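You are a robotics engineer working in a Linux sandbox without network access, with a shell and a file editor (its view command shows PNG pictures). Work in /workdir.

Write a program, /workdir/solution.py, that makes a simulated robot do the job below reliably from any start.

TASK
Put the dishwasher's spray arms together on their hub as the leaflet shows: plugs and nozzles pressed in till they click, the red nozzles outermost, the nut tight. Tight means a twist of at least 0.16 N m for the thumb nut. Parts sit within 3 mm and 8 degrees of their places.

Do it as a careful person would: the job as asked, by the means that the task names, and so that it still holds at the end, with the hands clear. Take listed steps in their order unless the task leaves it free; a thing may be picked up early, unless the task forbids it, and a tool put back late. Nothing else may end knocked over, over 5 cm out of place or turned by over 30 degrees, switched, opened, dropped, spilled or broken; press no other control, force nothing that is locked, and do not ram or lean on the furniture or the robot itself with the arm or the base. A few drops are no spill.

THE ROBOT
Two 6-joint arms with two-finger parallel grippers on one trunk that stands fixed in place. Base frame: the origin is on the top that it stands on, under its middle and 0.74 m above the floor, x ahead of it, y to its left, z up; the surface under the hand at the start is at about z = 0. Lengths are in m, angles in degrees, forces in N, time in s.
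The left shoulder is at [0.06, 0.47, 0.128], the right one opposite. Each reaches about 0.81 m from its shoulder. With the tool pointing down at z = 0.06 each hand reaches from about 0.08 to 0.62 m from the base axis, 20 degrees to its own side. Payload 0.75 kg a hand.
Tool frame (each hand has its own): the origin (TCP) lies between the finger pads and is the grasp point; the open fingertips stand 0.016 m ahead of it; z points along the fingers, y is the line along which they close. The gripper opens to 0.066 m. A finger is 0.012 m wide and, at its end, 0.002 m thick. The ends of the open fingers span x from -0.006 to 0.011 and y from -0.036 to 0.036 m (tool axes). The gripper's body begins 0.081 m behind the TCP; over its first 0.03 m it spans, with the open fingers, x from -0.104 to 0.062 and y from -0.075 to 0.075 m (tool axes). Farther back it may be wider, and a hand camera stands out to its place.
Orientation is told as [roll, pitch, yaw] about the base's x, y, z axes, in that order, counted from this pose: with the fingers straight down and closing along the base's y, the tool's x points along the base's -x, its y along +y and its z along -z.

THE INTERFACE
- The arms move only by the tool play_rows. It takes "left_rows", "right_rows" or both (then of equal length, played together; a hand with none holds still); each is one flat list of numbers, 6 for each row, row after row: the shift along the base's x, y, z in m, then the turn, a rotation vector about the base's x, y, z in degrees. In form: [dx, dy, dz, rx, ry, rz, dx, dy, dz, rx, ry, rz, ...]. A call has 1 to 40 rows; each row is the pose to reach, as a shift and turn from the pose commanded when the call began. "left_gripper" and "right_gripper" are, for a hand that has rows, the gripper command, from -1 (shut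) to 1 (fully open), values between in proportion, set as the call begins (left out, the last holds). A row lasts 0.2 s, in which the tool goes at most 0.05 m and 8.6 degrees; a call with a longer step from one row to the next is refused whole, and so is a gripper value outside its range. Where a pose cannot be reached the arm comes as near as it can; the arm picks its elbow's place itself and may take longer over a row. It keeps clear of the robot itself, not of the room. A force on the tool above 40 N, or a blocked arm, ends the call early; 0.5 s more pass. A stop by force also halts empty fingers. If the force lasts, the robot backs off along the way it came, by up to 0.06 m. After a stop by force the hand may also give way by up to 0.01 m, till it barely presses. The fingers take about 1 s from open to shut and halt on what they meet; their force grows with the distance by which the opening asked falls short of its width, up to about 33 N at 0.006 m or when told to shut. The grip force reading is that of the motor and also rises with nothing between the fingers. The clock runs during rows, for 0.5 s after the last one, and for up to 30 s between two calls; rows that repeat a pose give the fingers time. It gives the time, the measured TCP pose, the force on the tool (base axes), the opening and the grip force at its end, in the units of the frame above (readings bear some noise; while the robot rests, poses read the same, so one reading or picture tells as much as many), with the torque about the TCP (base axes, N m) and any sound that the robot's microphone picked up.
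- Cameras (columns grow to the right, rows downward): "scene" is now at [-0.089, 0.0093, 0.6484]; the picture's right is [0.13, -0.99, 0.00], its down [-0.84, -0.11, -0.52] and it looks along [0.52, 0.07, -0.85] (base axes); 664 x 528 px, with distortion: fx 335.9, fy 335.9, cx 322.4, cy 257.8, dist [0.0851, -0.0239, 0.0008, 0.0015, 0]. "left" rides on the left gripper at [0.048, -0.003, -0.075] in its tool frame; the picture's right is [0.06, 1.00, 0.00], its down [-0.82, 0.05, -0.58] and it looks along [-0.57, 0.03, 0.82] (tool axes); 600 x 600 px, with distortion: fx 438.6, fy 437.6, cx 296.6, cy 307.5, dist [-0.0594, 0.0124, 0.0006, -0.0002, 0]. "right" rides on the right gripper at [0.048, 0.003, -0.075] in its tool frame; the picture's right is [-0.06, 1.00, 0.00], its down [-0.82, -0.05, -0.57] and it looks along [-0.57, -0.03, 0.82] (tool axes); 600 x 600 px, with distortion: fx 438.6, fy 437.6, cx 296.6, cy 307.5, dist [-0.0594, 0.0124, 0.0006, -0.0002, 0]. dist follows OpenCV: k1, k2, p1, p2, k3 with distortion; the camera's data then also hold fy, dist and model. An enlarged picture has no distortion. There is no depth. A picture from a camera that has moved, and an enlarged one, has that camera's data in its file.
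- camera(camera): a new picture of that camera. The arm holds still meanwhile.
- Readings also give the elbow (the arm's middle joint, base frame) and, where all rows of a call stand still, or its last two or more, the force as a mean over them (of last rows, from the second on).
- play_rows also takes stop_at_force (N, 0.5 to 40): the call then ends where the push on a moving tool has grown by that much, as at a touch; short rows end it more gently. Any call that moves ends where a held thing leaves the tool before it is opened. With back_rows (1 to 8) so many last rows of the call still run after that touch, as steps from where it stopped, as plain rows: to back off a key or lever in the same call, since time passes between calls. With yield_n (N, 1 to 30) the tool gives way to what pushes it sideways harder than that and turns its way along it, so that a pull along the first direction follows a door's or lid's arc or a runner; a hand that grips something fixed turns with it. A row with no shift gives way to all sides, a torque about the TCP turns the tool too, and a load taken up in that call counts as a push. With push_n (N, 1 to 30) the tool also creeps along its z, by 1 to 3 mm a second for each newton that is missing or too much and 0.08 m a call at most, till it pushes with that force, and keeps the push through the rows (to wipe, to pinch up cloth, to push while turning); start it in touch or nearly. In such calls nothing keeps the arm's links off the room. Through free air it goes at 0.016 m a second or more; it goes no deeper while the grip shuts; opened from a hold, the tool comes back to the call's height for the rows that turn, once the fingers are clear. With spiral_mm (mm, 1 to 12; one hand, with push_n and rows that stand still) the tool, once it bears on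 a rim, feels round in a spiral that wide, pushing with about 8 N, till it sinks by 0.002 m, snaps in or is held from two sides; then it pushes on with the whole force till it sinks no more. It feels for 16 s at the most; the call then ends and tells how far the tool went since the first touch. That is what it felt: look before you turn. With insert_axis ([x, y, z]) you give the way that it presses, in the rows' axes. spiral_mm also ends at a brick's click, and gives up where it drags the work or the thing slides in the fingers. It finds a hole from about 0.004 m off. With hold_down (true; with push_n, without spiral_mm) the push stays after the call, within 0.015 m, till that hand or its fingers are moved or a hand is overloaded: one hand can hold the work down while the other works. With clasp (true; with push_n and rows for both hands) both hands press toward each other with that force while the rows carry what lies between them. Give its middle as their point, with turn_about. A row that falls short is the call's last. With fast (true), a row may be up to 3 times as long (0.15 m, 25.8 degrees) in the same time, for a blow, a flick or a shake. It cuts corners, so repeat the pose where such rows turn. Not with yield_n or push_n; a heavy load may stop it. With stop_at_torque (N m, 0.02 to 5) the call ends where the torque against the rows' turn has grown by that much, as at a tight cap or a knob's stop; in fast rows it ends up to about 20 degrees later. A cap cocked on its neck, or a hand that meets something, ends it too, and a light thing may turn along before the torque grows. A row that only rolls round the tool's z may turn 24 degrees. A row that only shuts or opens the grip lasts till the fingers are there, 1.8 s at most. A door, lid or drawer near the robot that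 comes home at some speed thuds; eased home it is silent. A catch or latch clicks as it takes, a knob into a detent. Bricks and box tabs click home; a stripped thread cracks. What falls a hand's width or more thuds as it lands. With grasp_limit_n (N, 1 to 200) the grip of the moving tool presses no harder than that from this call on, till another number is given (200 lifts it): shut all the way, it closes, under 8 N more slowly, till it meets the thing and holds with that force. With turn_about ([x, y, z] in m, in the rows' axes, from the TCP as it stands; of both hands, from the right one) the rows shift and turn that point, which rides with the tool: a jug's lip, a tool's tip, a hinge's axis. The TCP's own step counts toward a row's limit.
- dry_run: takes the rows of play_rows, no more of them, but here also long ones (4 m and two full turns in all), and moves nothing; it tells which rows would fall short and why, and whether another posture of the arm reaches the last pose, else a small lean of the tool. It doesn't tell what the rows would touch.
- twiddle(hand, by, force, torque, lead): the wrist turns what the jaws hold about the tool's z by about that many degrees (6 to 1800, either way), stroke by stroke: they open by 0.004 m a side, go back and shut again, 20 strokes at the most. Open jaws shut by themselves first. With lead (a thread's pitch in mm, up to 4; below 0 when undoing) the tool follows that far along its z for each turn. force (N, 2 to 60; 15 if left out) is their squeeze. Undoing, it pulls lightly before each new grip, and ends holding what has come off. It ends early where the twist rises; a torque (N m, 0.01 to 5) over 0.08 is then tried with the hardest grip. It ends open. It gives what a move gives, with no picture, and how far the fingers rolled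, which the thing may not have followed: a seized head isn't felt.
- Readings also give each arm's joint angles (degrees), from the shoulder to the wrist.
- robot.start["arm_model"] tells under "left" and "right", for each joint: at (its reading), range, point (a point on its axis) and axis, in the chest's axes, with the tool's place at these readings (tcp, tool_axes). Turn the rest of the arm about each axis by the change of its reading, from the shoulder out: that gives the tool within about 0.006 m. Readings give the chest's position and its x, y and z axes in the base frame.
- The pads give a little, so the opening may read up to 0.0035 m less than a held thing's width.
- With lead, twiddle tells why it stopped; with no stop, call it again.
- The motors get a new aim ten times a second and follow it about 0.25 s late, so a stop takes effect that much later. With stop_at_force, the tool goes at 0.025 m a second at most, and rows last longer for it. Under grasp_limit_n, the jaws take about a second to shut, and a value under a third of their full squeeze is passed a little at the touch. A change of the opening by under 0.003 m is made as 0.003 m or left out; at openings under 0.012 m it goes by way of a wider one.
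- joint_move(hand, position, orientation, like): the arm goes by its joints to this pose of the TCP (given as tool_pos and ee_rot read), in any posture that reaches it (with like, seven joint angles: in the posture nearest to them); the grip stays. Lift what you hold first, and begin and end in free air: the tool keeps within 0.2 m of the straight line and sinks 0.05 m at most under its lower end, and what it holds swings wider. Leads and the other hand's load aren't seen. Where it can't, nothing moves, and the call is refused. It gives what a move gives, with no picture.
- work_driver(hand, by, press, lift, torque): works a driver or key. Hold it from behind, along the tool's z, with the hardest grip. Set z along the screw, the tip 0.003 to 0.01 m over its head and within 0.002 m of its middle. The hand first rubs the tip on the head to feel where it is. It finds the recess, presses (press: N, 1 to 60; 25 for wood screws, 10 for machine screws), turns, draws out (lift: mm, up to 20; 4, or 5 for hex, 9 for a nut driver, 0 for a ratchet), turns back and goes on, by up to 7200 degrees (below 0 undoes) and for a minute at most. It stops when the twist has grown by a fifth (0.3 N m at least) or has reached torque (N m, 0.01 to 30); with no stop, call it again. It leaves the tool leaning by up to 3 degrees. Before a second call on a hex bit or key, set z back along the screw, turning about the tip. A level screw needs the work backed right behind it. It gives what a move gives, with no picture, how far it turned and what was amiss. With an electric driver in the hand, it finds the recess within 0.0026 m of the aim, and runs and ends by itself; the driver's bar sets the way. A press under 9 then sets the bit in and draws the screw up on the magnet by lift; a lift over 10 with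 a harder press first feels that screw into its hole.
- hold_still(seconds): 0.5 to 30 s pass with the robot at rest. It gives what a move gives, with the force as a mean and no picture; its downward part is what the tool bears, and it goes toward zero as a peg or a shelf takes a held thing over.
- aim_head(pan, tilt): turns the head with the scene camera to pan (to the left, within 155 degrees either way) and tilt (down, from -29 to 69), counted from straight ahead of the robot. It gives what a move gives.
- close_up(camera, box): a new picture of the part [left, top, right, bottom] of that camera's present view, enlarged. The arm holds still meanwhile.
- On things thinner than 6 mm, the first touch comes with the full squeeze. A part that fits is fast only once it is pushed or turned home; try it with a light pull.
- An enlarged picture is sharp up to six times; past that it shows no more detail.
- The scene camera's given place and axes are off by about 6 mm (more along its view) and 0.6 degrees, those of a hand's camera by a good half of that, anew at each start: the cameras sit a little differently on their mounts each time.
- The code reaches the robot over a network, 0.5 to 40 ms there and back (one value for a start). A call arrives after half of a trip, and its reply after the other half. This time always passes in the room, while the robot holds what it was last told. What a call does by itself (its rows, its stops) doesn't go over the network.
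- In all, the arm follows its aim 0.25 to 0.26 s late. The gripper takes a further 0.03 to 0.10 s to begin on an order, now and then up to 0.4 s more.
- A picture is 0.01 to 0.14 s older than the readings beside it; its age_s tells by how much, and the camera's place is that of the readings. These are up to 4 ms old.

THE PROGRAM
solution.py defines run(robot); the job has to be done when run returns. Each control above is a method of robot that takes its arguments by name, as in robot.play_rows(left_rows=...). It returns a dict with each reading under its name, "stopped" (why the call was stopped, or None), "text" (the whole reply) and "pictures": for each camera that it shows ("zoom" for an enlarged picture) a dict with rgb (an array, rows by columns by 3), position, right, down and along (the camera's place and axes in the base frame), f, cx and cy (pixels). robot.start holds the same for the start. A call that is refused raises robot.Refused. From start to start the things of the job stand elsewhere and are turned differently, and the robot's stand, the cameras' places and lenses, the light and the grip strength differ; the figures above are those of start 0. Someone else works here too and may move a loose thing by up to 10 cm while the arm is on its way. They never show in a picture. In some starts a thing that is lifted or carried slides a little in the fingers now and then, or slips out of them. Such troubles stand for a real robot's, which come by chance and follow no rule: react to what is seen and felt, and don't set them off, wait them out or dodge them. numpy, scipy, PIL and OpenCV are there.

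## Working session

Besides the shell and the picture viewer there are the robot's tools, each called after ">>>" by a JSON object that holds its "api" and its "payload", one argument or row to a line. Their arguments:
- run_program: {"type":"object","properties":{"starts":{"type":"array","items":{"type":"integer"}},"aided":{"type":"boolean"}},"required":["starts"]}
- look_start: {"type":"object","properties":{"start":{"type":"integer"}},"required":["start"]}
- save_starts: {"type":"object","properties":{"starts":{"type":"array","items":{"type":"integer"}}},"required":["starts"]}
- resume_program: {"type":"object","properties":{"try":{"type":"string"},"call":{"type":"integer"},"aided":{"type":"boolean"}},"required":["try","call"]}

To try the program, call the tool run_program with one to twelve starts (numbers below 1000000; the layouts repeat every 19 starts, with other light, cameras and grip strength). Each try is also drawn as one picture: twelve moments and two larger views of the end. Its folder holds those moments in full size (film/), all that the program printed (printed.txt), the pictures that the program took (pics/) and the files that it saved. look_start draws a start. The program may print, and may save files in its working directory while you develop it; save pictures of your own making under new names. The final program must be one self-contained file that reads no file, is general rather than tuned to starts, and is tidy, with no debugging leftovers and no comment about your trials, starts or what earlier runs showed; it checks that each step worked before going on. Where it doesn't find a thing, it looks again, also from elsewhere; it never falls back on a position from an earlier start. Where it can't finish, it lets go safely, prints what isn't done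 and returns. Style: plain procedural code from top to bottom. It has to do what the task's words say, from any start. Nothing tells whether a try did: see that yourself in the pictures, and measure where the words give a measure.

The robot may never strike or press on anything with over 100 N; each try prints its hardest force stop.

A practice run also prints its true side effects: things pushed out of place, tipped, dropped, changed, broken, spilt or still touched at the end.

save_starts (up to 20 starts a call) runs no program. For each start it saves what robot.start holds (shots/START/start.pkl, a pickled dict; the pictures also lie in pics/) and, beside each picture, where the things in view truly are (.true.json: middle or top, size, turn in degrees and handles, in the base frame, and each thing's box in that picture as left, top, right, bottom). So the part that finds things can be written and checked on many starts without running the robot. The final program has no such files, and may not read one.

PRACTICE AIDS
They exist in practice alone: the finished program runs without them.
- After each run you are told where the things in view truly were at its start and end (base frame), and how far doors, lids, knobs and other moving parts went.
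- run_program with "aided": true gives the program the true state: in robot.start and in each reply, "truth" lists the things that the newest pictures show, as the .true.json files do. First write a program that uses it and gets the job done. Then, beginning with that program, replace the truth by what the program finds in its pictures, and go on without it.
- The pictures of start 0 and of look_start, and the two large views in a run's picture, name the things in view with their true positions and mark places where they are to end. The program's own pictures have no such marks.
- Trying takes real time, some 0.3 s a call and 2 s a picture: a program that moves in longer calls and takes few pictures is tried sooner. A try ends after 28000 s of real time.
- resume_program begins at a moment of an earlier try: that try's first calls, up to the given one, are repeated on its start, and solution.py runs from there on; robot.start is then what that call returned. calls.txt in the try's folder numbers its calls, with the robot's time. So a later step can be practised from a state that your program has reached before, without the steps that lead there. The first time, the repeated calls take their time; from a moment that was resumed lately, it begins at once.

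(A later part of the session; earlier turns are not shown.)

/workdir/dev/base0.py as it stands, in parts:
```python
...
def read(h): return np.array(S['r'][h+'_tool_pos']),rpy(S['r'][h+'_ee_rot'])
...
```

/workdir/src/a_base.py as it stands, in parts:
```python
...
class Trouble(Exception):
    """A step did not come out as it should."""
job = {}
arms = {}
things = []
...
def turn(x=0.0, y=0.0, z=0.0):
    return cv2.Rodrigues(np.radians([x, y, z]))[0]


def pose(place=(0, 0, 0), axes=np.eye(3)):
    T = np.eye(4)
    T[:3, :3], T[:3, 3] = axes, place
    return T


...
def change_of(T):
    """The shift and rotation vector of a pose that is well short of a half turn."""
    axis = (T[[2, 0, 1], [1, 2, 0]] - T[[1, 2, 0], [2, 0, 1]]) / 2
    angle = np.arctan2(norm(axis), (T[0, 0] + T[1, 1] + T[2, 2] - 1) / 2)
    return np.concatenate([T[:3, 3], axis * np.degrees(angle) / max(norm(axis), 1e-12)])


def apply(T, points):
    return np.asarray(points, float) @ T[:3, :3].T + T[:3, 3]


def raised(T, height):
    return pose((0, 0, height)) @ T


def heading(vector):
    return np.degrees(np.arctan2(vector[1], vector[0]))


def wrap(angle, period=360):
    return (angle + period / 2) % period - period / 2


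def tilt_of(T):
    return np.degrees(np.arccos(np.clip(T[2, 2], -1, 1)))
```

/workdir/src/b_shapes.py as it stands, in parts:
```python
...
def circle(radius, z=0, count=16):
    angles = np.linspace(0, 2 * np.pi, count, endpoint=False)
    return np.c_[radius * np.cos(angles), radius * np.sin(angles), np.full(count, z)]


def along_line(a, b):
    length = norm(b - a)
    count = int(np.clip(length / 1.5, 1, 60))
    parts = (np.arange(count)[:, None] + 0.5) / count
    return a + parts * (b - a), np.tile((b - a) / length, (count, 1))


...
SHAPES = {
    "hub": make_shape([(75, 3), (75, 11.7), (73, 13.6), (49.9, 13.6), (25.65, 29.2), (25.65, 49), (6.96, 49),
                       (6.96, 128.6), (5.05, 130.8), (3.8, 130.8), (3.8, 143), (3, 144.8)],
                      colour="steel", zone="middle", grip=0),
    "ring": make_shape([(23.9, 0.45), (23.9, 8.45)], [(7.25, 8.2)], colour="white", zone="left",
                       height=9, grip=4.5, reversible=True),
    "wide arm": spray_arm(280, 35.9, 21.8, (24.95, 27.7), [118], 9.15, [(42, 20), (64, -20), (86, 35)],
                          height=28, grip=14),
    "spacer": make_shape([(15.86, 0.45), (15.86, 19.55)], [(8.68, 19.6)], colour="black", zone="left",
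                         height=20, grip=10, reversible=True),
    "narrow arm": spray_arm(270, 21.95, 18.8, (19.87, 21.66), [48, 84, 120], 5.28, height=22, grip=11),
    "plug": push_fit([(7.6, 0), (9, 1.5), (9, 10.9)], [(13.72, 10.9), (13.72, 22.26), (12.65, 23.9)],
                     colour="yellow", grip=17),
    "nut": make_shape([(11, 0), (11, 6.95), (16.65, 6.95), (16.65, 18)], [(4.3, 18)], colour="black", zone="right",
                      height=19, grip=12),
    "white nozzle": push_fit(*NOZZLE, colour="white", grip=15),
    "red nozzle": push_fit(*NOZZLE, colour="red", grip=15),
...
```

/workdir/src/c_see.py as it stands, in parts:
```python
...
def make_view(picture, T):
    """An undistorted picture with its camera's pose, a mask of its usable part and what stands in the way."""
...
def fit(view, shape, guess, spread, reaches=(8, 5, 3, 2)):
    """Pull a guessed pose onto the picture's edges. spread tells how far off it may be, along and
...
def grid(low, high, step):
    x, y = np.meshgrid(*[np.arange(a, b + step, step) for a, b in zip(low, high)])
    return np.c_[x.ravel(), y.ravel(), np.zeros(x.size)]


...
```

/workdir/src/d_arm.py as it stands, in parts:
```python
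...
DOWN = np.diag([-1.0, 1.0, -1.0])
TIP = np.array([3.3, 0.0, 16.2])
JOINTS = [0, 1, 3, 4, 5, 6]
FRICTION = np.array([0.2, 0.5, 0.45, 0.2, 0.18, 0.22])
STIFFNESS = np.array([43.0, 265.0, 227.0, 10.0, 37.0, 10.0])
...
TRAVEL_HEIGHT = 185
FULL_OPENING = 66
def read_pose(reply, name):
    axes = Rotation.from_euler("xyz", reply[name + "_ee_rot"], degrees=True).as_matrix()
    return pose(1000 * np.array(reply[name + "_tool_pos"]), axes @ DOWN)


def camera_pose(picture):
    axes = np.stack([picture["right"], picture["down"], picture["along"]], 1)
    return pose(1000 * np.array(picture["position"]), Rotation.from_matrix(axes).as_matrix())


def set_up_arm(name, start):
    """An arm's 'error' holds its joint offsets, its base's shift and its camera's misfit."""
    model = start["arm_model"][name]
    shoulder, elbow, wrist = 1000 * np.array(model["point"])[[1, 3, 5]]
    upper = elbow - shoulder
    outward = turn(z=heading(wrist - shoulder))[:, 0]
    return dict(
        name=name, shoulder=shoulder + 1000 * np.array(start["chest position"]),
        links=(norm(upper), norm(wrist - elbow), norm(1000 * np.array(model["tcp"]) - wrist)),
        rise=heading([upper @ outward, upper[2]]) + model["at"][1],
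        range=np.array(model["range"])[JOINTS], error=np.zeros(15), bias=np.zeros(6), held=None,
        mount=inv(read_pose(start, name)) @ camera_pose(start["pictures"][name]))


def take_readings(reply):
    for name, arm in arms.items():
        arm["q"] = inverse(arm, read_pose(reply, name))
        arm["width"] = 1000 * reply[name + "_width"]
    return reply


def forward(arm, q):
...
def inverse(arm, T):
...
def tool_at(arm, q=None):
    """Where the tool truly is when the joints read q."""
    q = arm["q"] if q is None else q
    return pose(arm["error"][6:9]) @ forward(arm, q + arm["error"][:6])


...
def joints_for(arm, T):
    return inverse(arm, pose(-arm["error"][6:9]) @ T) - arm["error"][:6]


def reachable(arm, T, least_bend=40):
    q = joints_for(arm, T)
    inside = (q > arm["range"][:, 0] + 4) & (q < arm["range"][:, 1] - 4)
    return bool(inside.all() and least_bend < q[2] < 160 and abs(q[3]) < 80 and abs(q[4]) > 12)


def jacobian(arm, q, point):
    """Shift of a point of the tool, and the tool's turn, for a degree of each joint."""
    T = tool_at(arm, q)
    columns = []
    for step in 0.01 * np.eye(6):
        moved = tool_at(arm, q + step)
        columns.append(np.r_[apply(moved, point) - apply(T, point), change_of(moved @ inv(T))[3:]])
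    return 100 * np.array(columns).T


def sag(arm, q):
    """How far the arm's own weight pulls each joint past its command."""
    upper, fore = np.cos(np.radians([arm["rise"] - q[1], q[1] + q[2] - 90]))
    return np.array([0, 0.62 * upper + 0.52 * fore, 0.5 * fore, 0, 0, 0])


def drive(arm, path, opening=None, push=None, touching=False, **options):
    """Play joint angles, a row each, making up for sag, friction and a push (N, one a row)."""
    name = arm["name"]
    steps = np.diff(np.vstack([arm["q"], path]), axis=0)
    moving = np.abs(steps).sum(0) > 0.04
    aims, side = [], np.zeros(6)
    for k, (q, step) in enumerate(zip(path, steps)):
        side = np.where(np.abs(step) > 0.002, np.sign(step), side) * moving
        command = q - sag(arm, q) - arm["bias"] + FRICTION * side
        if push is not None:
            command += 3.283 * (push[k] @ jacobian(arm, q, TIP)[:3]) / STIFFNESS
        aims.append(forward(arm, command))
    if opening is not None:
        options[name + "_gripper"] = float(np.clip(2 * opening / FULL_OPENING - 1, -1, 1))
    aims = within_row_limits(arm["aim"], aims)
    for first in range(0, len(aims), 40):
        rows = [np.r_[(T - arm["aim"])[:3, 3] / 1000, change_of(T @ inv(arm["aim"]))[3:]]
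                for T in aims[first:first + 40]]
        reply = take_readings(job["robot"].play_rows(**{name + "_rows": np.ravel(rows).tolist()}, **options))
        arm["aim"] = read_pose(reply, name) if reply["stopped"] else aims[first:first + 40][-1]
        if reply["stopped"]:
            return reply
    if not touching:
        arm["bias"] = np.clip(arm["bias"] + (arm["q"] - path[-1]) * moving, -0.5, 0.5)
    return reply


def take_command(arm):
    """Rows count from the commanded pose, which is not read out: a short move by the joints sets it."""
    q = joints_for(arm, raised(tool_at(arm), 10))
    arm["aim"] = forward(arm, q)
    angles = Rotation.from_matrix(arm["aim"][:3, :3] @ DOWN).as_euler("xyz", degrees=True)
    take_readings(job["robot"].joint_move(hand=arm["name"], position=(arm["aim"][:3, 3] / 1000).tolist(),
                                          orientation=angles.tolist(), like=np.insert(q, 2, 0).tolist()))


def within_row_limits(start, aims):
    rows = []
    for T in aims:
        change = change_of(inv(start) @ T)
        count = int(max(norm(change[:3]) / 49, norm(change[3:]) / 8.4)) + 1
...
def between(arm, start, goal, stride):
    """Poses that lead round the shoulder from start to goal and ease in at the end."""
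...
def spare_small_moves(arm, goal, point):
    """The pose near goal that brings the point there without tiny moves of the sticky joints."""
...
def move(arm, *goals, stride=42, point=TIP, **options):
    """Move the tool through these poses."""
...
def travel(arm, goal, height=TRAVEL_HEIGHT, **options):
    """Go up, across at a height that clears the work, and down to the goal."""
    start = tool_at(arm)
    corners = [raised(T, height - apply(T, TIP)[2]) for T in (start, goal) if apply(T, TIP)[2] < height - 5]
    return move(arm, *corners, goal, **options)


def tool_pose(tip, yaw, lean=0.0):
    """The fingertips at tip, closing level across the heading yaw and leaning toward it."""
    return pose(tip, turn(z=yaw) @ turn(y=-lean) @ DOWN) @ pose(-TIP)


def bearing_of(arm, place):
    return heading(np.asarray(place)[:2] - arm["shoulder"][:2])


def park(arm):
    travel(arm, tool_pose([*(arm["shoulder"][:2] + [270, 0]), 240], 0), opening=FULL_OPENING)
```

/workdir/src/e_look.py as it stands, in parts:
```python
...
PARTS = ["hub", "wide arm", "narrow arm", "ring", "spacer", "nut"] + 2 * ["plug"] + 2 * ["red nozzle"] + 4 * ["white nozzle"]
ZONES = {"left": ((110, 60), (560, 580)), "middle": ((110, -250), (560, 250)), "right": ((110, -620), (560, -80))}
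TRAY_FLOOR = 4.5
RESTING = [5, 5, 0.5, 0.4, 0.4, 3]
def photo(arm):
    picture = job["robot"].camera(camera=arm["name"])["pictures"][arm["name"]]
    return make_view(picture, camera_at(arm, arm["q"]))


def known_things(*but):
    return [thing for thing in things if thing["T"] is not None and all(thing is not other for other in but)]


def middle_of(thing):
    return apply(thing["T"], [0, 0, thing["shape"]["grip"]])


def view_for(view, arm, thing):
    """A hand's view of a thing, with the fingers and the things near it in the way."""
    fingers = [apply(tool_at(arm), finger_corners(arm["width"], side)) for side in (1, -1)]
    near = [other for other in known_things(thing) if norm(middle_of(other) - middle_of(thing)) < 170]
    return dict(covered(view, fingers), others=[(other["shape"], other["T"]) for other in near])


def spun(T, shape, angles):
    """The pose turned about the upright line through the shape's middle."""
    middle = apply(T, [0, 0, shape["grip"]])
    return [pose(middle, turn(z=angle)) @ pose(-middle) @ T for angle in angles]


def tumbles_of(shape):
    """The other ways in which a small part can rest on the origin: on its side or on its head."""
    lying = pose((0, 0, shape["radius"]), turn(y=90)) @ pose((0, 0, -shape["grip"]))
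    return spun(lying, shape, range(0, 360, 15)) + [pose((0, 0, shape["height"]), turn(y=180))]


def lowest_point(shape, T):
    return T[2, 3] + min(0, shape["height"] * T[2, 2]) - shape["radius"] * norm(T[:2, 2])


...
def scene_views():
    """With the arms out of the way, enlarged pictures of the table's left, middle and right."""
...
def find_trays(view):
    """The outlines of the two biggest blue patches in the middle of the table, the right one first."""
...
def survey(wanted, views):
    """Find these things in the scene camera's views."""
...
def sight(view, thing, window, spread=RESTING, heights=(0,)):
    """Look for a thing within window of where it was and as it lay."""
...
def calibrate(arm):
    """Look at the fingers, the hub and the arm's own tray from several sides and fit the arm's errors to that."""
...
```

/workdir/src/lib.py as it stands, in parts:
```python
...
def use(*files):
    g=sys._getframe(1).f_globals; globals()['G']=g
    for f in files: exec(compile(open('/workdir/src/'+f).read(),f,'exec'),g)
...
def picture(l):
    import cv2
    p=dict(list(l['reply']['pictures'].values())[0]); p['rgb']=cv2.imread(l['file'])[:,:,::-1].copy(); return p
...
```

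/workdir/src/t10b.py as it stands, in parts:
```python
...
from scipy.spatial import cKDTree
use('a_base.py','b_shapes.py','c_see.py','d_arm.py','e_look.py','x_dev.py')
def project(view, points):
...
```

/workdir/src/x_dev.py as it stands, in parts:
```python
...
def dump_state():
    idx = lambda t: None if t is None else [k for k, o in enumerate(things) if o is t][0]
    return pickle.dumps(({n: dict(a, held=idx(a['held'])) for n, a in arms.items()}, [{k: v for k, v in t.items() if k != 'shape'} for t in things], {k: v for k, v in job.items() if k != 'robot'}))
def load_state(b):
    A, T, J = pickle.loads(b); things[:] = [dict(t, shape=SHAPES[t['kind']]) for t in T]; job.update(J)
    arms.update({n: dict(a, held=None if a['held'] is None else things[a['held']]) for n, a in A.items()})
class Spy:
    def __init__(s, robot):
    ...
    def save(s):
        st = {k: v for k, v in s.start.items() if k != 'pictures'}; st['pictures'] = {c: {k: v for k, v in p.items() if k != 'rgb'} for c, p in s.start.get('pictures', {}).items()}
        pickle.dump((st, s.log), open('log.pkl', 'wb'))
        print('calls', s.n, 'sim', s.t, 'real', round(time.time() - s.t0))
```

```bash
cd /workdir/src; python3 - <<'E'
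s=open('e_look.py').read()
s=s.replace('TRAY_FLOOR = 4.5','TRAY_FLOOR = 4.75')
s=s.replace('''    return spun(lying, shape, range(0, 360, 15)) + [pose((0, 0, shape["height"]), turn(y=180))]''','''    head_down = [] if shape.get("reversible") else [pose((0, 0, shape["height"]), turn(y=180))]
    return spun(lying, shape, range(0, 360, 15)) + head_down''')
open('e_look.py','w').write(s)
s=open('b_shapes.py').read()
s=s.replace('height=9, grip=4.5,','height=9, grip=5, tips=1.5,').replace('height=28, grip=14)','height=28, grip=15, tips=6, weight=0)').replace('height=20, grip=10,','height=20, grip=10, tips=3,').replace('height=22, grip=11)','height=22, grip=12, tips=4, weight=0)').replace('colour="yellow", grip=17)','colour="yellow", grip=17, tips=13)').replace('height=19, grip=12)','height=19, grip=12, tips=6.5)').replace('grip=15),','grip=16.5, tips=12.5),')
open('b_shapes.py','w').write(s)
s=open('d_arm.py').read()
s=s.replace('bias=np.zeros(6), held=None,','held=None,\n        bias=np.zeros(6), friction=FRICTION.copy(),')
s=s.replace('FRICTION = np.array([0.2, 0.5, 0.45, 0.2, 0.18, 0.22])','FRICTION = np.array([0.18, 0.52, 0.45, 0.2, 0.22, 0.25])')
s=s[:s.index('def reachable')]+'''def reachable(arm, T, least_bend=45):
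    """Inside the joints' ranges, off the wrist's dead point and with the elbow kept from the side walls."""
    q = joints_for(arm, T)
    inside = (q > arm["range"][:, 0] + 6) & (q < arm["range"][:, 1] - 6)
    elbow_out = 300 * np.sin(np.radians(-q[1])) * np.sin(np.radians(q[0])) * np.sign(arm["shoulder"][1])
    return bool(inside.all() and least_bend < q[2] < 160 and abs(q[3]) < 80 and q[4] > 15 and elbow_out < 55)


'''+s[s.index('def jacobian'):]
s=s[:s.index('def drive')]+'''def drive(arm, path, opening=None, push=None, touching=False, **options):
    """Play joint angles, a row each, making up for sag, friction and a push (N, one a row)."""
    name, far = arm["name"], np.abs(path[-1] - arm["q"]).max() > 12
    steps = np.diff(np.vstack([arm["q"], path]), axis=0)
    moving = np.abs(steps).sum(0) > 0.04
    load = [0, 0, arm["held"]["shape"].get("weight", 0) if arm["held"] else 0]
    arm["bias"] = arm["bias"] * (0.3 if far else 1)
    aims, side = [], np.zeros(6)
    for q, step, force in zip(path, steps, np.zeros((len(path), 3)) if push is None else push):
        side = np.where(np.abs(step) > 0.002, np.sign(step), side) * moving
        give = 3.283 * (force + load) @ jacobian(arm, q, TIP)[:3] / STIFFNESS
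        aims.append(forward(arm, q - sag(arm, q) - arm["bias"] + arm["friction"] * side + give))
    if opening is not None:
        options[name + "_gripper"] = gripper_command(opening)
    aims = within_row_limits(arm["aim"], aims)
    for first in range(0, len(aims), 40):
        rows = [np.r_[(T - arm["aim"])[:3, 3] / 1000, change_of(T @ inv(arm["aim"]))[3:]]
                for T in aims[first:first + 40]]
        reply = take_readings(job["robot"].play_rows(**{name + "_rows": np.ravel(rows).tolist()}, **options))
        arm["aim"] = aims[first:first + 40][-1]
        if reply["stopped"]:
            arm.update(aim=read_pose(reply, name), stopped=True)
            raise Trouble(f"the {name} arm was stopped: {reply['stopped']}")
    if not touching:
        miss = np.clip(arm["q"] - path[-1], -0.6, 0.6) * moving
        more = -0.25 * side * miss * (side * steps[-3:].sum(0) > 0.8) * (arm["held"] is None)
        arm["friction"] = np.clip(arm["friction"] + more, 0.3 * FRICTION, 2 * FRICTION)
        arm["bias"] = np.clip(arm["bias"] + miss + more * side, -0.8, 0.8)
    return reply


def gripper_command(opening):
    return float(np.clip(2 * opening / FULL_OPENING - 1, -1, 1))


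def set_fingers(arm, opening):
    name = arm["name"]
    take_readings(job["robot"].play_rows(**{name + "_rows": [0] * 6, name + "_gripper": gripper_command(opening)}))


'''+s[s.index('def take_command'):]
s=s.replace('''    arm["aim"] = forward(arm, q)
''','''    arm.update(aim=forward(arm, q), stopped=False)
''')
open('d_arm.py','w').write(s)
E
cat > f_plan.py <<'E'


# ---------------------------------------------------------------- choosing how to hold and where to go

BODY = np.array([[-104, -75, -200], [66, 75, -81]])
CAMERA = np.array([[25, -25, -100], [72, 25, -62]])
FINGER_TIP = np.array([[-1.7, 0], [8.4, 1.8]])
FINGER_ROOT = np.array([[-25, 0], [21, 31.5]])
LEANS = (0, 12, 24, 35, -12, -24)
NO_ROOM = 20


def corners_of(box):
    return np.array(np.meshgrid(*box.T)).reshape(3, -1).T


def fixtures(trays):
    """Points on the trays' rims and on the robot's post and bases, and fences beyond the trays."""
    right, left = trays
    points = [along_line(np.r_[a, 12], np.r_[b, 12])[0] for tray in trays for a, b in zip(tray, np.roll(tray, 1, 0))]
    for z in range(10, 330, 20):
        points.append(circle(50, z))
        points += [circle(100 if z < 40 else 70, z, 24) + arm["shoulder"] * [1, 1, 0] for arm in arms.values() if z < 180]
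        points.append(grid((left[:, 0].max() + 30 + 0.3 * z, left[:, 1].min() - 40), (left[:, 0].max() + 30 + 0.3 * z, 600), 25) + [0, 0, z])
        for y in max(585, left[:, 1].max() + 30), min(-585, right[:, 1].min() - 180):
            points.append(grid((100, y), (600, y), 25) + [0, 0, z])
    for z in (20, 50, 80, 120):
        points.append(grid((330, right[:, 1].min() - 200), (600, right[:, 1].min() - 10 - 0.2 * z), 25) + [0, 0, z])
    return np.vstack(points)


def surroundings(place, *but):
    points = np.vstack([job["fixtures"], *[apply(thing["T"], thing["shape"]["points"][::2]) for thing in known_things(*but)]])
    return points[norm(points[:, :2] - place[:2], axis=1) < 260]


def gap_to(points, low, high):
    return norm(np.maximum(np.maximum(low - points, points - high), 0), axis=1).min(initial=100)


def pose_cost(arm, T, points, width, opening):
    """How awkward a pose of the tool is: out of easy reach, or tight among the points round it."""
    if not (reachable(arm, T) and reachable(arm, raised(T, TRAVEL_HEIGHT - apply(T, TIP)[2]), 28)):
        return np.inf
    q, local = joints_for(arm, T), apply(inv(T), points)
    body = min(gap_to(local, *BODY), gap_to(local, *CAMERA), apply(T, corners_of(BODY))[:, 2].min() - TRAY_FLOOR)
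    back = np.clip((TIP[2] - local[:, 2]) / 66, 0, 1)[:, None, None]
    low, high = (FINGER_TIP + (FINGER_ROOT - FINGER_TIP) * back + [[0, width / 2], [0, opening / 2]]).transpose(1, 0, 2)
    local[:, 1] = np.abs(local[:, 1])
    fingers = gap_to(local, np.c_[low, np.full(len(low), -81)], np.c_[high, np.full(len(low), TIP[2])])
    tight = 0.3 * max(4 - fingers, 0) ** 2 + 0.06 * max(20 - body, 0) ** 2
    awkward = abs(q[5]) / 90 + max(62 - q[2], 0) / 10 + max(45 - q[4], 0) / 15 + max(abs(q[3]) - 45, 0) / 15
    return tight + awkward + (1 + T[2, 2]) * 6 + abs(T[2, 1]) * 4


def widths_of(thing):
    """The width that the fingers close on, and how wide they open round it."""
    width = 2 * thing["shape"]["radius"]
    return width, min(width + (9 if width < 20 else 14), FULL_OPENING)


def grips(thing):
    """Poses of the tool in which its pads lie flat on the sides of a thing."""
    shape, T = thing["shape"], thing["T"]
    low = T[2, 3] + shape["tips"] if tilt_of(T) < 45 else lowest_point(shape, T) + 2
    if 45 < tilt_of(T) < 135:
        ways = [(heading(T[:3, 2]) + yaw, lean, side) for yaw in (0, 180) for lean in (*LEANS, -36, 50) for side in (0, 15, -15)]
    else:
        yaws = (0, 180) if "boss" in shape else range(0, 360, 15)
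        ways = [(heading(T[:3, 0]) + yaw, lean, 0) for yaw in yaws for lean in (*LEANS, -36, 50)]
    for yaw, lean, side in ways:
        axes = turn(z=yaw) @ turn(x=side) @ turn(y=-lean) @ DOWN
        room = middle_of(thing)[2] - low - abs(axes[2, :2]) @ [5, widths_of(thing)[1] / 2]
        depth = np.clip(room / -axes[2, 2], 1, 12)
        yield pose(middle_of(thing), axes) @ pose((0 if thing["kind"] == "nut" else -TIP[0], 0, depth - TIP[2]))


def best_goal(arm, thing, hold, goals):
    """Of goals, each a pose of the thing and a price, the one that suits this hold best: its cost and pose."""
    best, points = (np.inf, None), surroundings(goals[0][0][:3, 3], thing)
    for goal, price, upright_hand in goals:
        T = goal @ inv(hold)
        if price < best[0] and T[2, 2] < (-0.997 if upright_hand else -0.5):
            best = min(best, (price + pose_cost(arm, T, points, *widths_of(thing)), goal), key=lambda pair: pair[0])
    return best


def best_grip(arm, thing, goals):
    """The best grip on a thing from which one of the goals can be reached, or None."""
    points = surroundings(middle_of(thing), thing)
    costed = sorted(((pose_cost(arm, T, points, *widths_of(thing)), T) for T in grips(thing)), key=lambda pair: pair[0])
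    best, onward = (2 * NO_ROOM, None), {}
    for cost, T in costed:
        if cost >= min(best[0], NO_ROOM):
            break
        hold = inv(T) @ thing["T"]
        slant = tuple(np.round(10 * hold[:3, 2])) + (round(hold[1, 1]) * ("boss" in thing["shape"]),)
        if slant not in onward:
            onward[slant] = best_goal(arm, thing, hold, goals)[0]
        if onward[slant] < NO_ROOM:
            best = min(best, (cost + onward[slant], T), key=lambda pair: pair[0])
    return best[1]


def all_round(T, price=0.0, upright_hand=False):
    """Goals that leave a round part's turn about its own axis free."""
    return [(T @ pose(axes=turn(z=angle)), price, upright_hand) for angle in range(0, 360, 15)]
E
cat > g_hands.py <<'E'


# ---------------------------------------------------------------- picking and placing

IN_HAND = [1, 0.3, 0.7, 1, 2, 1]


def shift_thing(thing, T):
    """Note a thing's new pose; what is fitted to it goes along."""
    change = T @ inv(thing["T"])
    thing["T"] = T
    for other in things:
        if other["base"] is thing:
            shift_thing(other, change @ other["T"])


def look(arm):
    """A picture from a hand; what the hand holds is measured in it and noted where it now is."""
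    view, thing = photo(arm), arm["held"]
    if thing:
        thing["T"] = tool_at(arm) @ arm["hold"]
        measure_hold(arm, view_for(view, arm, thing))
        thing["T"] = tool_at(arm) @ arm["hold"]
    return view


def measure_hold(arm, view):
    thing = arm["held"]
    shape = thing["shape"]
    if abs(arm["width"] - arm["closed_on"]) > 4:
        arm["held"], thing["T"] = None, None
        raise Trouble(f"the {thing['kind']} slipped out of the fingers")
    match = fit(view, shape, thing["T"], [2, 2, 2, 2, 2, 2], (12, 8, 5, 3, 2))
    print("   hold", change_of(inv(tool_at(arm)) @ match["T"] @ inv(arm["hold"])), round(match["share"], 2), match["count"])
    if match["share"] > 0.5:
        arm["hold"] = inv(tool_at(arm)) @ match["T"]


def spot(arm, thing, window=20, view=None):
    """Find a resting thing in a hand's picture near where it was."""
    view = view_for(view or look(arm), arm, thing)
    match = sight(view, thing, window)
    if match["share"] < 0.55 or match["count"] < 40:
        raise Trouble(f"the {thing['kind']} is not where it was")
    print("   spot", thing["kind"], (match["T"] - thing["T"])[:3, 3], change_of(match["T"] @ inv(thing["T"]))[3:], round(match["share"], 2), match["count"])
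    moved = norm(middle_of(dict(thing, T=match["T"])) - middle_of(thing))
    shift_thing(thing, match["T"])
    return moved


def settle(arm, goal, point=TIP, within=0.4):
    """Move until the readings put this point of the tool over its goal."""
    for _ in range(5):
        move(arm, goal, stride=12, point=point)
        miss = apply(tool_at(arm), point) - apply(goal, point)
        if norm(miss[:2]) < within and abs(miss[2]) < 1.5:
            break
    print("   settle", _, miss)


def backed_off(T, distance):
    """A grip's pose drawn back as steeply as the space between its fingers allows."""
    up = np.array([0, 0, 1]) - T[2, 1] * T[:3, 1]
    return pose(distance * up / norm(up)) @ T


def relax(arm):
    """Stop pushing, without moving."""
    drive(arm, [arm["q"]] * 2, touching=True)


def take(arm, thing, grip):
    """Pick a thing up with this grip, looking at it twice on the way down."""
    hold = inv(grip) @ thing["T"]
    width, opening = widths_of(thing)
    travel(arm, backed_off(grip, 60), opening=min(opening + 25, FULL_OPENING))
    spot(arm, thing, 25)
    move(arm, backed_off(thing["T"] @ inv(hold), 24), stride=25)
    spot(arm, thing, 8)
    grip = thing["T"] @ inv(hold)
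    set_fingers(arm, opening)
    settle(arm, backed_off(grip, 16), within=0.8)
    move(arm, grip, stride=8, touching=True)
    print("   at grip", apply(inv(grip) @ tool_at(arm), TIP) - TIP)
    set_fingers(arm, 0)
    print("   width", arm["width"], width, apply(inv(grip) @ tool_at(arm), TIP) - TIP)
    if not -4.5 < arm["width"] - width < 2:
        set_fingers(arm, opening)
        raise Trouble(f"the fingers did not close on the {thing['kind']}")
    hold = inv(tool_at(arm)) @ thing["T"]
    hold[1, 3] -= apply(hold, [0, 0, thing["shape"]["grip"]])[1]
    arm.update(held=thing, hold=hold, closed_on=arm["width"])
    move(arm, raised(tool_at(arm), 30), stride=12)
    print("   lifted: bias", arm["bias"])


def let_go(arm, rise):
    thing = arm["held"]
    thing["T"], arm["held"] = tool_at(arm) @ arm["hold"], None
    relax(arm)
    set_fingers(arm, widths_of(thing)[1])
    move(arm, backed_off(tool_at(arm), rise), stride=25)


def lower(arm, goal, push, stride=10, point=TIP):
    """Go down to the goal and bear on it with this force."""
    path = [joints_for(arm, T) for T in between(arm, tool_at(arm), spare_small_moves(arm, goal, point), stride)]
    forces = [0] * len(path) + list(np.linspace(0, push, 4)[1:]) + [push]
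    return drive(arm, path + [path[-1]] * 4, push=np.outer(forces, [0, 0, -1]), touching=True)


def bring_over(arm, base, seat, entry, goals_for):
    """Carry the held part over its seat on base and line it up there, its foot just above the entry."""
    thing = arm["held"]
    cost, goal = best_goal(arm, thing, arm["hold"], goals_for(base["T"] @ seat))
    if cost >= NO_ROOM:
        raise Trouble(f"no way to bring the {thing['kind']} to its place")
    seat = inv(base["T"]) @ goal
    travel(arm, raised(goal, entry + 28) @ inv(arm["hold"]))
    spot(arm, base, 15)
    move(arm, raised(base["T"] @ seat, entry + 12) @ inv(arm["hold"]), stride=12, point=arm["hold"][:3, 3])
    spot(arm, base, 5)
    goal = base["T"] @ seat
    settle(arm, raised(goal, entry + 4) @ inv(arm["hold"]), arm["hold"][:3, 3])
    return goal


def above_seat(arm, goal):
    return (inv(goal) @ tool_at(arm) @ arm["hold"])[:3, 3]
E
cat > h_job.py <<'E'


# ---------------------------------------------------------------- the job

def the(kind):
    return next(thing for thing in things if thing["kind"] == kind)


def place_for_hub(hub):
    """The nearest place to slide the hub to where both hands work on it with ease."""
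    here = hub["T"][:3, 3]
    points = surroundings(here, *[thing for thing in things if thing["fitted"]])
    points = points[points[:, 2] < 40, :2]
    least = min(norm(points - here[:2], axis=1).min() - 1, 85)
    best = (np.inf, here)
    for place in [here * [1, 1, 0], *grid((250, -160), (340, 100), 10)]:
        way = np.linspace(here[:2], place[:2], 8)
        reach = {name: norm(place[:2] - arm["shoulder"][:2]) for name, arm in arms.items()}
        cost = max(reach["right"] - 485, 0) + max(reach["left"] - 560, 0) + 0.15 * norm(place - here)
        if cost < best[0] and norm(points - way[:, None], axis=2).min() > least:
            best = (cost, place)
    return best[1]


def slide_hub(hub, place):
    """Take the spindle low down and drag the hub to this place."""
    way = (place - hub["T"][:3, 3]) * [1, 1, 0]
    low = max(thing["T"][2, 3] + thing["shape"].get("seat", thing["shape"]["height"]) for thing in things if thing["fitted"])
    points, options = surroundings(place, hub), []
    for arm in arms.values():
        for yaw in range(0, 360, 15):
            for lean in (15, 25, 35):
                T = tool_pose(hub["T"][:3, 3] + [0, 0, low + 14], yaw, lean) @ pose((0, 0, 6))
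                cost = sum(pose_cost(arm, pose(shift) @ T, points, 14, 40) for shift in (0 * way, way))
                options.append((cost + 8 * (1 - (T[:3, 1] @ way / norm(way)) ** 2), arm, T))
    cost, arm, grip = min(options, key=lambda option: option[0])
    if cost > 2 * NO_ROOM:
        raise Trouble("the hub is out of reach")
    hold = inv(grip) @ hub["T"]
    travel(arm, raised(grip, 175 - apply(grip, TIP)[2]), opening=FULL_OPENING)
    spot(arm, hub, 20)
    move(arm, hub["T"] @ inv(hold), stride=25, opening=40)
    set_fingers(arm, 0)
    print("   spindle", arm["name"], arm["width"])
    if not 9 < arm["width"] < 17:
        raise Trouble("the fingers did not close on the spindle")
    start, hold = tool_at(arm), inv(tool_at(arm)) @ hub["T"]
    way, drag = (place - hub["T"][:3, 3]) * [1, 1, 0], 5.0
    count = int(norm(way) / 25) + 1
    for part in np.arange(1, count + 1) / count:
        goal = pose(part * way) @ start
        path = [joints_for(arm, T) for T in between(arm, tool_at(arm), goal, 10)]
        drive(arm, path, push=np.tile(drag * way / norm(way), (len(path), 1)), touching=True)
        lag = (apply(goal, TIP) - apply(tool_at(arm), TIP)) @ way / norm(way)
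        print("   drag", drag, lag, change_of(inv(goal) @ tool_at(arm)))
        drag = np.clip(drag + 0.3 * lag, 0, 16)
    relax(arm)
    shift_thing(hub, pose(((tool_at(arm) @ hold) - hub["T"])[:3, 3] * [1, 1, 0]) @ hub["T"])
    set_fingers(arm, FULL_OPENING)
    move(arm, raised(tool_at(arm), TRAVEL_HEIGHT - apply(tool_at(arm), TIP)[2]))
    spot(arm, hub, 20)
    park(arm)


def goals_on_spindle(thing):
    """A spray arm goes on across the right arm's line of reach, which brings both its ends within that reach."""
    def goals(T):
        across = bearing_of(arms["right"], T[:3, 3]) + 90
        return [(goal, (wrap(heading(goal[:3, 0]) - across, 180) / 12) ** 2 * ("boss" in thing["shape"]), thing["kind"] == "nut")
                for goal, _, _ in all_round(T)]
    return goals


def fetch(arm, thing, goals):
    grip = best_grip(arm, thing, goals)
    if grip is None:
        raise Trouble(f"no grip on the {thing['kind']}")
    take(arm, thing, grip)


def stack(thing, height):
    """Slide a part down the spindle to this height."""
    arm, hub, seat = arms["left"], the("hub"), pose((0, 0, height))
    fetch(arm, thing, goals_on_spindle(thing)(hub["T"] @ seat))
    goal = bring_over(arm, hub, seat, 145 - height, goals_on_spindle(thing))
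    lower(arm, goal @ inv(arm["hold"]), 3, point=arm["hold"][:3, 3])
    print("   above seat", above_seat(arm, goal))
    let_go(arm, 170 - height)
    thing.update(T=goal, base=hub, fitted=True)


def push_in(thing, base, offset):
    """Stand a plug or nozzle in the hole at this offset along a spray arm and press it home."""
    arm, shape = arms["right"], thing["shape"]
    seat = pose((offset, 0, base["shape"]["top"] - shape["stem"]))
    fetch(arm, thing, all_round(base["T"] @ seat))
    goal = bring_over(arm, base, seat, shape["stem"], all_round)
    for push in (0, 3, 6):
        reply = lower(arm, raised(goal, 2) @ inv(arm["hold"]), push, 4, arm["hold"][:3, 3])
        print("   push", push, above_seat(arm, goal), reply["right_contact_force"])
    let_go(arm, 35)
    thing.update(base=base)
    spot(arm, base, 5)
    m = fit(view_for(photo(arm), arm, thing), shape["head"], base["T"] @ seat @ pose((0, 0, 2)), [.3, .3, 4, 1, 1, 1], (12, 8, 5, 3, 2))
    print("   stands", change_of(inv(base["T"] @ seat) @ m["T"]), m["share"])
    thing["T"] = m["T"]
    top = apply(thing["T"], [0, 0, shape["height"]])
    points = surroundings(top, thing)
    poses = [tool_pose(top, yaw, lean) @ pose((-4 * np.sign(lean), 0, 0)) for yaw in range(0, 360, 15) for lean in (0, 12, 24)]
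    T = min(poses, key=lambda T: pose_cost(arm, T, points, 0, 0))
    move(arm, raised(T, 15), opening=0)
    settle(arm, raised(T, 5), within=0.7)
    lower(arm, T, 3, 4)
    q = arm["q"]
    for push in (8, 12, 16, 20, 24, 28, 32):
        reply = drive(arm, [q] * 4, push=np.outer(push + np.array([-3, -1.5, 0, 0]), [0, 0, -1]), touching=True)
        print("   press", push, apply(tool_at(arm), TIP) - apply(T, TIP), reply["right_contact_force"], reply.get("sound"))
        if "click" in reply["text"]:
            break
    drive(arm, [q] * 4, push=np.outer(push * np.array([0.6, 0.3, 0, 0]), [0, 0, -1]), touching=True)
    move(arm, raised(T, 30), stride=15)
    thing.update(T=base["T"] @ seat, fitted=True)


def get_ready(robot):
    job["robot"] = robot
    arms.update({name: set_up_arm(name, robot.start) for name in ("left", "right")})
    things[:] = [dict(kind=kind, shape=SHAPES[kind], T=None, base=None, fitted=kind == "hub") for kind in PARTS]
    take_readings(robot.start)
    for arm in arms.values():
        take_command(arm)
    robot.aim_head(pan=0, tilt=56)
    for arm in arms.values():
        for attempt in range(3):
            if attempt or arm["name"] == "left":
                whole, views = scene_views()
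                survey(things, views)
                job["fixtures"] = fixtures(find_trays(whole))
            if calibrate(arm):
                break
        park(arm)
E
sed -i 's/colour="steel", zone="middle", grip=0)/colour="steel", zone="middle", grip=0, seat=49)/' b_shapes.py
python3 - <<'E'
s=open('/workdir/src/x_dev.py').read()
s=s.replace("[{k: v for k, v in t.items() if k != 'shape'} for t in things]","[{k: idx(v) if k == 'base' else v for k, v in t.items() if k != 'shape'} for t in things]")
s=s.replace("job.update(J)\n","job.update(J)\n    for t in things: t['base'] = None if t.get('base') is None else things[t['base']]\n")
s+='''
def checkpoint(name):
    r = job['robot']; open(f'cp_{name}.pkl', 'wb').write(dump_state()); print(f'== {name}: call {r.n + job.get("n0", 0)} t {r.t}')
def restore(robot):
    """on a resumed try, load the checkpoint whose joint readings match"""
    import glob
    if robot.start['t'] < 1: return None
    for f in sorted(glob.glob('/workdir/runs/*/cp_*.pkl'), key=os.path.getmtime, reverse=True):
        A = pickle.load(open(f, 'rb'))[0]
        if all(np.abs(inverse(a, read_pose(robot.start, n)) - a['q']).max() < 0.25 for n, a in A.items()) and abs(pickle.load(open(f, 'rb'))[2].get('t', -9) - robot.start['t']) < 3:
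            load_state(open(f, 'rb').read()); job['robot'] = robot; job['n0'] = job['n']; print('restored', f); return os.path.basename(f)[3:-4]
    raise Exception('no checkpoint')
'''
s=s.replace("r = job['robot']; open(","r = job['robot']; job['t'] = r.t; job['n'] = r.n + job.get('n0', 0); open(")
open('/workdir/src/x_dev.py','w').write(s)
E
cat > x_main.py <<'E'
def run(robot):
    robot = Spy(robot); at = restore(robot)
    plugs = lambda: [t for t in things if t['kind'] == 'plug']
    steps = [('ready', lambda: get_ready(robot)),
             ('hub', lambda: slide_hub(the('hub'), place_for_hub(the('hub')))),
             ('ring', lambda: stack(the('ring'), 49)),
             ('wide', lambda: (stack(the('wide arm'), 58), park(arms['left']))),
             ('plug1', lambda: push_in(plugs()[0], the('wide arm'), 118)),
             ('plug2', lambda: (push_in(plugs()[1], the('wide arm'), -118), park(arms['right']))),
             ('spacer', lambda: stack(the('spacer'), 86)),
             ('narrow', lambda: (stack(the('narrow arm'), 106), park(arms['left']))),
             ]
    try:
        for name, step in steps:
            if at:
                at = None if at == name else at
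                continue
            step(); checkpoint(name)
    except Trouble as e:
        print('TROUBLE', e)
    finally:
        robot.save()
E
echo './mk.sh a_base.py b_shapes.py c_see.py d_arm.py e_look.py f_plan.py g_hands.py h_job.py x_dev.py x_main.py' > dev.sh; sh dev.sh
cat > t12.py <<'E'
from lib import *
import time
use('a_base.py','b_shapes.py','c_see.py','d_arm.py','e_look.py','f_plan.py','g_hands.py','h_job.py','x_dev.py')
for run in ('012_start0','012_start6','012_start13'):
  st,L=load(run); sc=[l for l in L if l['state'] and l['tag']=='scene']; load_state([l for l in L if l['state']][-1]['state']); p=picture(sc[0])
  job['fixtures']=fixtures(find_trays(make_view(p,camera_pose(p))))
  for t in things: t['fitted']=t['kind']=='hub'
  hub=the('hub'); t0=time.time(); pl=place_for_hub(hub); print(run,hub['T'][:3,3],pl,round(time.time()-t0,1)); hub['T'][:3,3]=pl
  def show(arm,t,goals):
    t0=time.time(); g=best_grip(arm,t,goals)
    if g is None: print('  ',t['kind'],'NONE'); return None
    c,goal=best_goal(arm,t,inv(g)@t['T'],goals); T=goal@inv(inv(g)@t['T'])
    print('  ',t['kind'],'grip q',joints_for(arm,g).round(0),'lean',round(180-tilt_of(g)),'place q',joints_for(arm,T).round(0),'lean',round(180-tilt_of(T)),'cost',round(c,1),'head',round(heading(goal[:3,0])),round(time.time()-t0,1),'s'); return goal
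  for k,h in(('ring',49),('wide arm',58),('spacer',86),('narrow arm',106),('nut',143)):
    t=the(k); t['T']=show(arms['right' if k=='nut' else 'left'],t,goals_on_spindle(t)(hub['T']@pose((0,0,h))))
    if k=='wide arm':
      for p,o in zip([t for t in things if t['kind']=='plug'],(118,-118)): p['T']=show(arms['right'],p,all_round(t['T']@pose((o,0,11))))
  the('nut')['T'][2,3]=128
  for p,o in zip([t for t in things if 'nozzle' in t['kind']][::-1],(48,-48,84,-84,120,-120)): p['T']=show(arms['right'],p,all_round(the('narrow arm')['T']@pose((o,0,8.7))))
E
python3 t12.py
```

```text
012_start0 [309.11 116.23   0.  ] [250.   0.   0.] 0.0
   ring grip q [ 67.   8. 132. -39.  62. 134.] lean 35 place q [ 80.  32.  82. -39.  67.  94.] lean 35 cost 3.5 head -44 0.1 s
   wide arm grip q [  5.   0. 132.  -1.  49.   1.] lean 0 place q [67. 36. 65. -1. 80. 35.] lean 0 cost 1.6 head -29 0.0 s
   plug grip q [-33.  22.  98.   2.  49.  -4.] lean 12 place q [-55.  26.  78.   7.  66. -28.] lean 12 cost 0.4 head 1 0.1 s
   plug grip q [-41.  29.  87.  -0.  54.   5.] lean 12 place q [-78.  31.  71.  -1.  69.  12.] lean 12 cost 0.3 head 46 0.1 s
   spacer grip q [ 29.  18. 107.  -1.  56.  -3.] lean 0 place q [67. 35. 61. -1. 84.  5.] lean 0 cost 0.3 head -29 0.1 s
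   narrow arm grip q [ 22.   3. 129.  -1.  49.  18.] lean 0 place q [67. 35. 58. -1. 88. 35.] lean 0 cost 1.1 head -29 0.0 s
   nut grip q [-24.  25.  95.   1.  62. -11.] lean 0 place q [-67.  33.  53.   1.  95.   7.] lean 0 cost 0.9 head 61 0.1 s
   white nozzle grip q [-28.  10. 117.   1.  55. -30.] lean 0 place q [-61.  33.  58.   1.  91.  -2.] lean 0 cost 0.4 head 61 0.1 s
   white nozzle grip q [-45.  -1. 133.  -8.  40.  36.] lean 12 place q [-72.  25.  71.   1.  73.   3.] lean 12 cost 0.2 head 1 0.1 s
   white nozzle grip q [-57.   8. 121.   1.  41.   2.] lean 12 place q [-57.  23.  75.   1.  72.   2.] lean 12 cost 0.2 head 1 0.1 s
   white nozzle grip q [-38.  19. 107. -29.  50.  84.] lean 24 place q [-76.  19.  84.   2.  55.  -2.] lean 24 cost 0.5 head -29 0.1 s
   red nozzle NONE
   red nozzle grip q [-39.  10. 118.  -1.  42.   6.] lean 12 place q [-77.  31.  63.  -4.  78.  28.] lean 12 cost 0.8 head 61 0.1 s
012_start6 [282.31 -64.     0.  ] [280. -40.   0.] 0.0
   ring grip q [ 81.  18. 115. -42.  55. 123.] lean 35 place q [ 81.  38.  70. -36.  67.  94.] lean 35 cost 3.5 head -15 0.1 s
   wide arm grip q [ 38.  -0. 133. -10.  34.  43.] lean 12 place q [71. 36. 65. -7. 67. 43.] lean 12 cost 0.9 head -30 0.0 s
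   plug grip q [-29.  27.  91.  -1.  73.   4.] lean 12 place q [-53.  35.  64.   6.  89.  39.] lean 12 cost 0.6 head 60 0.1 s
   plug grip q [-18.   9. 118.   1.  39.  -3.] lean 12 place q [-77.  22.  84.  -4.  60.  17.] lean 12 cost 0.3 head 75 0.1 s
   spacer grip q [43. 29. 88.  2. 47. -4.] lean 12 place q [68. 33. 65.  3. 66. -8.] lean 12 cost 0.3 head -30 0.1 s
   narrow arm grip q [ 51.   9. 122. -12.  39.  57.] lean 12 place q [71. 35. 59. -7. 74. 42.] lean 12 cost 1.0 head -30 0.0 s
   nut grip q [ -5.  16. 109.  -1.  53.  -3.] lean 0 place q [-64.  23.  69.  -1.  86.  -1.] lean 0 cost 0.0 head 60 0.1 s
   white nozzle grip q [-34.   5. 123.  -1.  50.  -2.] lean 0 place q [-58.  24.  72.  -1.  82.   4.] lean 0 cost 0.0 head 30 0.1 s
   white nozzle grip q [-23.  -5. 138.  -3.  58.  -4.] lean 12 place q [-64.  27.  69. -13.  85. -75.] lean 12 cost 1.1 head -30 0.1 s
   white nozzle grip q [ -4.   1. 129.  -1.  48.  -1.] lean 0 place q [-54.  25.  72.  -1.  82.   9.] lean 0 cost 0.1 head 60 0.1 s
   white nozzle grip q [-44.   0. 131.  -1.  59.   4.] lean 12 place q [-69.  27.  68. -13.  85. -80.] lean 12 cost 1.1 head -60 0.1 s
   red nozzle grip q [   1.    9.  130.   10.   74. -165.] lean 35 place q [-29.  33.  76. -53.  90. -62.] lean 55 cost 6.3 head 135 0.0 s
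   red nozzle grip q [-20.   1. 129.  -1.  49.  -2.] lean 0 place q [-78.  30.  63.  -1.  86.  -0.] lean 0 cost 0.8 head 60 0.1 s
012_start13 [316.81  41.94   0.  ] [280. -40.   0.] 0.0
   ring grip q [ 70.   9. 130. -42.  55. 130.] lean 35 place q [ 80.  39.  68. -36.  69.  93.] lean 35 cost 3.5 head -30 0.1 s
   wide arm grip q [ 15.  -7. 141.  -5.  34.  23.] lean 12 place q [70. 37. 63. -7. 70. 43.] lean 12 cost 0.9 head -30 0.0 s
   plug grip q [-30.  20. 103.  -0.  46.   1.] lean 12 place q [-51.  22.  86.   5.  62. -23.] lean 12 cost 0.4 head 0 0.1 s
   plug grip q [-39.  25.  95.  -2.  49.   9.] lean 12 place q [-76.  23.  84.  -3.  62.  15.] lean 12 cost 0.3 head 45 0.1 s
   spacer grip q [ 31.  11. 119.   1.  38.   2.] lean 12 place q [67. 34. 64.  3. 69. -8.] lean 12 cost 0.3 head -45 0.1 s
   narrow arm grip q [ 32.  -0. 134. -10.  36.  44.] lean 12 place q [70. 36. 57. -7. 78. 42.] lean 12 cost 1.2 head -30 0.0 s
   nut grip q [-20.  24.  97.   0.  60.  -5.] lean 0 place q [-64.  25.  67.   0.  88.  -4.] lean 0 cost 0.0 head 45 0.1 s
   white nozzle grip q [-34.  14. 114. -31.  49.  92.] lean 24 place q [-57.  10.  97.  -2.  50.   4.] lean 24 cost 0.6 head -45 0.1 s
   white nozzle grip q [-22.   9. 119.   0.  53.   7.] lean 0 place q [-69.  27.  68.   0.  85.  -9.] lean 0 cost 0.1 head 30 0.1 s
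   white nozzle grip q [-55.   7. 121.   0.  52.   5.] lean 0 place q [-54.  27.  69.   0.  85.   6.] lean 0 cost 0.1 head 0 0.1 s
   white nozzle grip q [-43.  -0. 131.   0.  50.   2.] lean 0 place q [-74.  28.  66.   0.  86.   1.] lean 0 cost 0.1 head 30 0.1 s
   red nozzle grip q [ 12. -12. 157. -48.  51. 131.] lean 35 place q [-29.  36.  71. -51.  94. -67.] lean 55 cost 6.2 head 135 0.0 s
   red nozzle grip q [-35.  12. 114.   0.  55.  -5.] lean 0 place q [-78.  30.  63.   0.  88.  -3.] lean 0 cost 0.8 head 45 0.1 s
```

```bash
cd /workdir/src; sed -i 's/0.06 \* max(20 - body, 0) \*\* 2/0.12 * max(14 - body, 0) ** 2/' f_plan.py; python3 t12.py | grep ring; sh dev.sh
```

```text
   ring grip q [  25.   -2.  140.   35.   44. -109.] lean 24 place q [ 65.  22.  95.   5.  41. -15.] lean 24 cost 3.0 head 31 0.1 s
   ring grip q [  49.   15.  115.   32.   49. -107.] lean 24 place q [ 67.  27.  85.   6.  41. -11.] lean 24 cost 3.0 head 60 0.1 s
   ring grip q [  31.    5.  131.   34.   48. -111.] lean 24 place q [ 66.  28.  84.   6.  43. -11.] lean 24 cost 2.8 head 45 0.1 s
```

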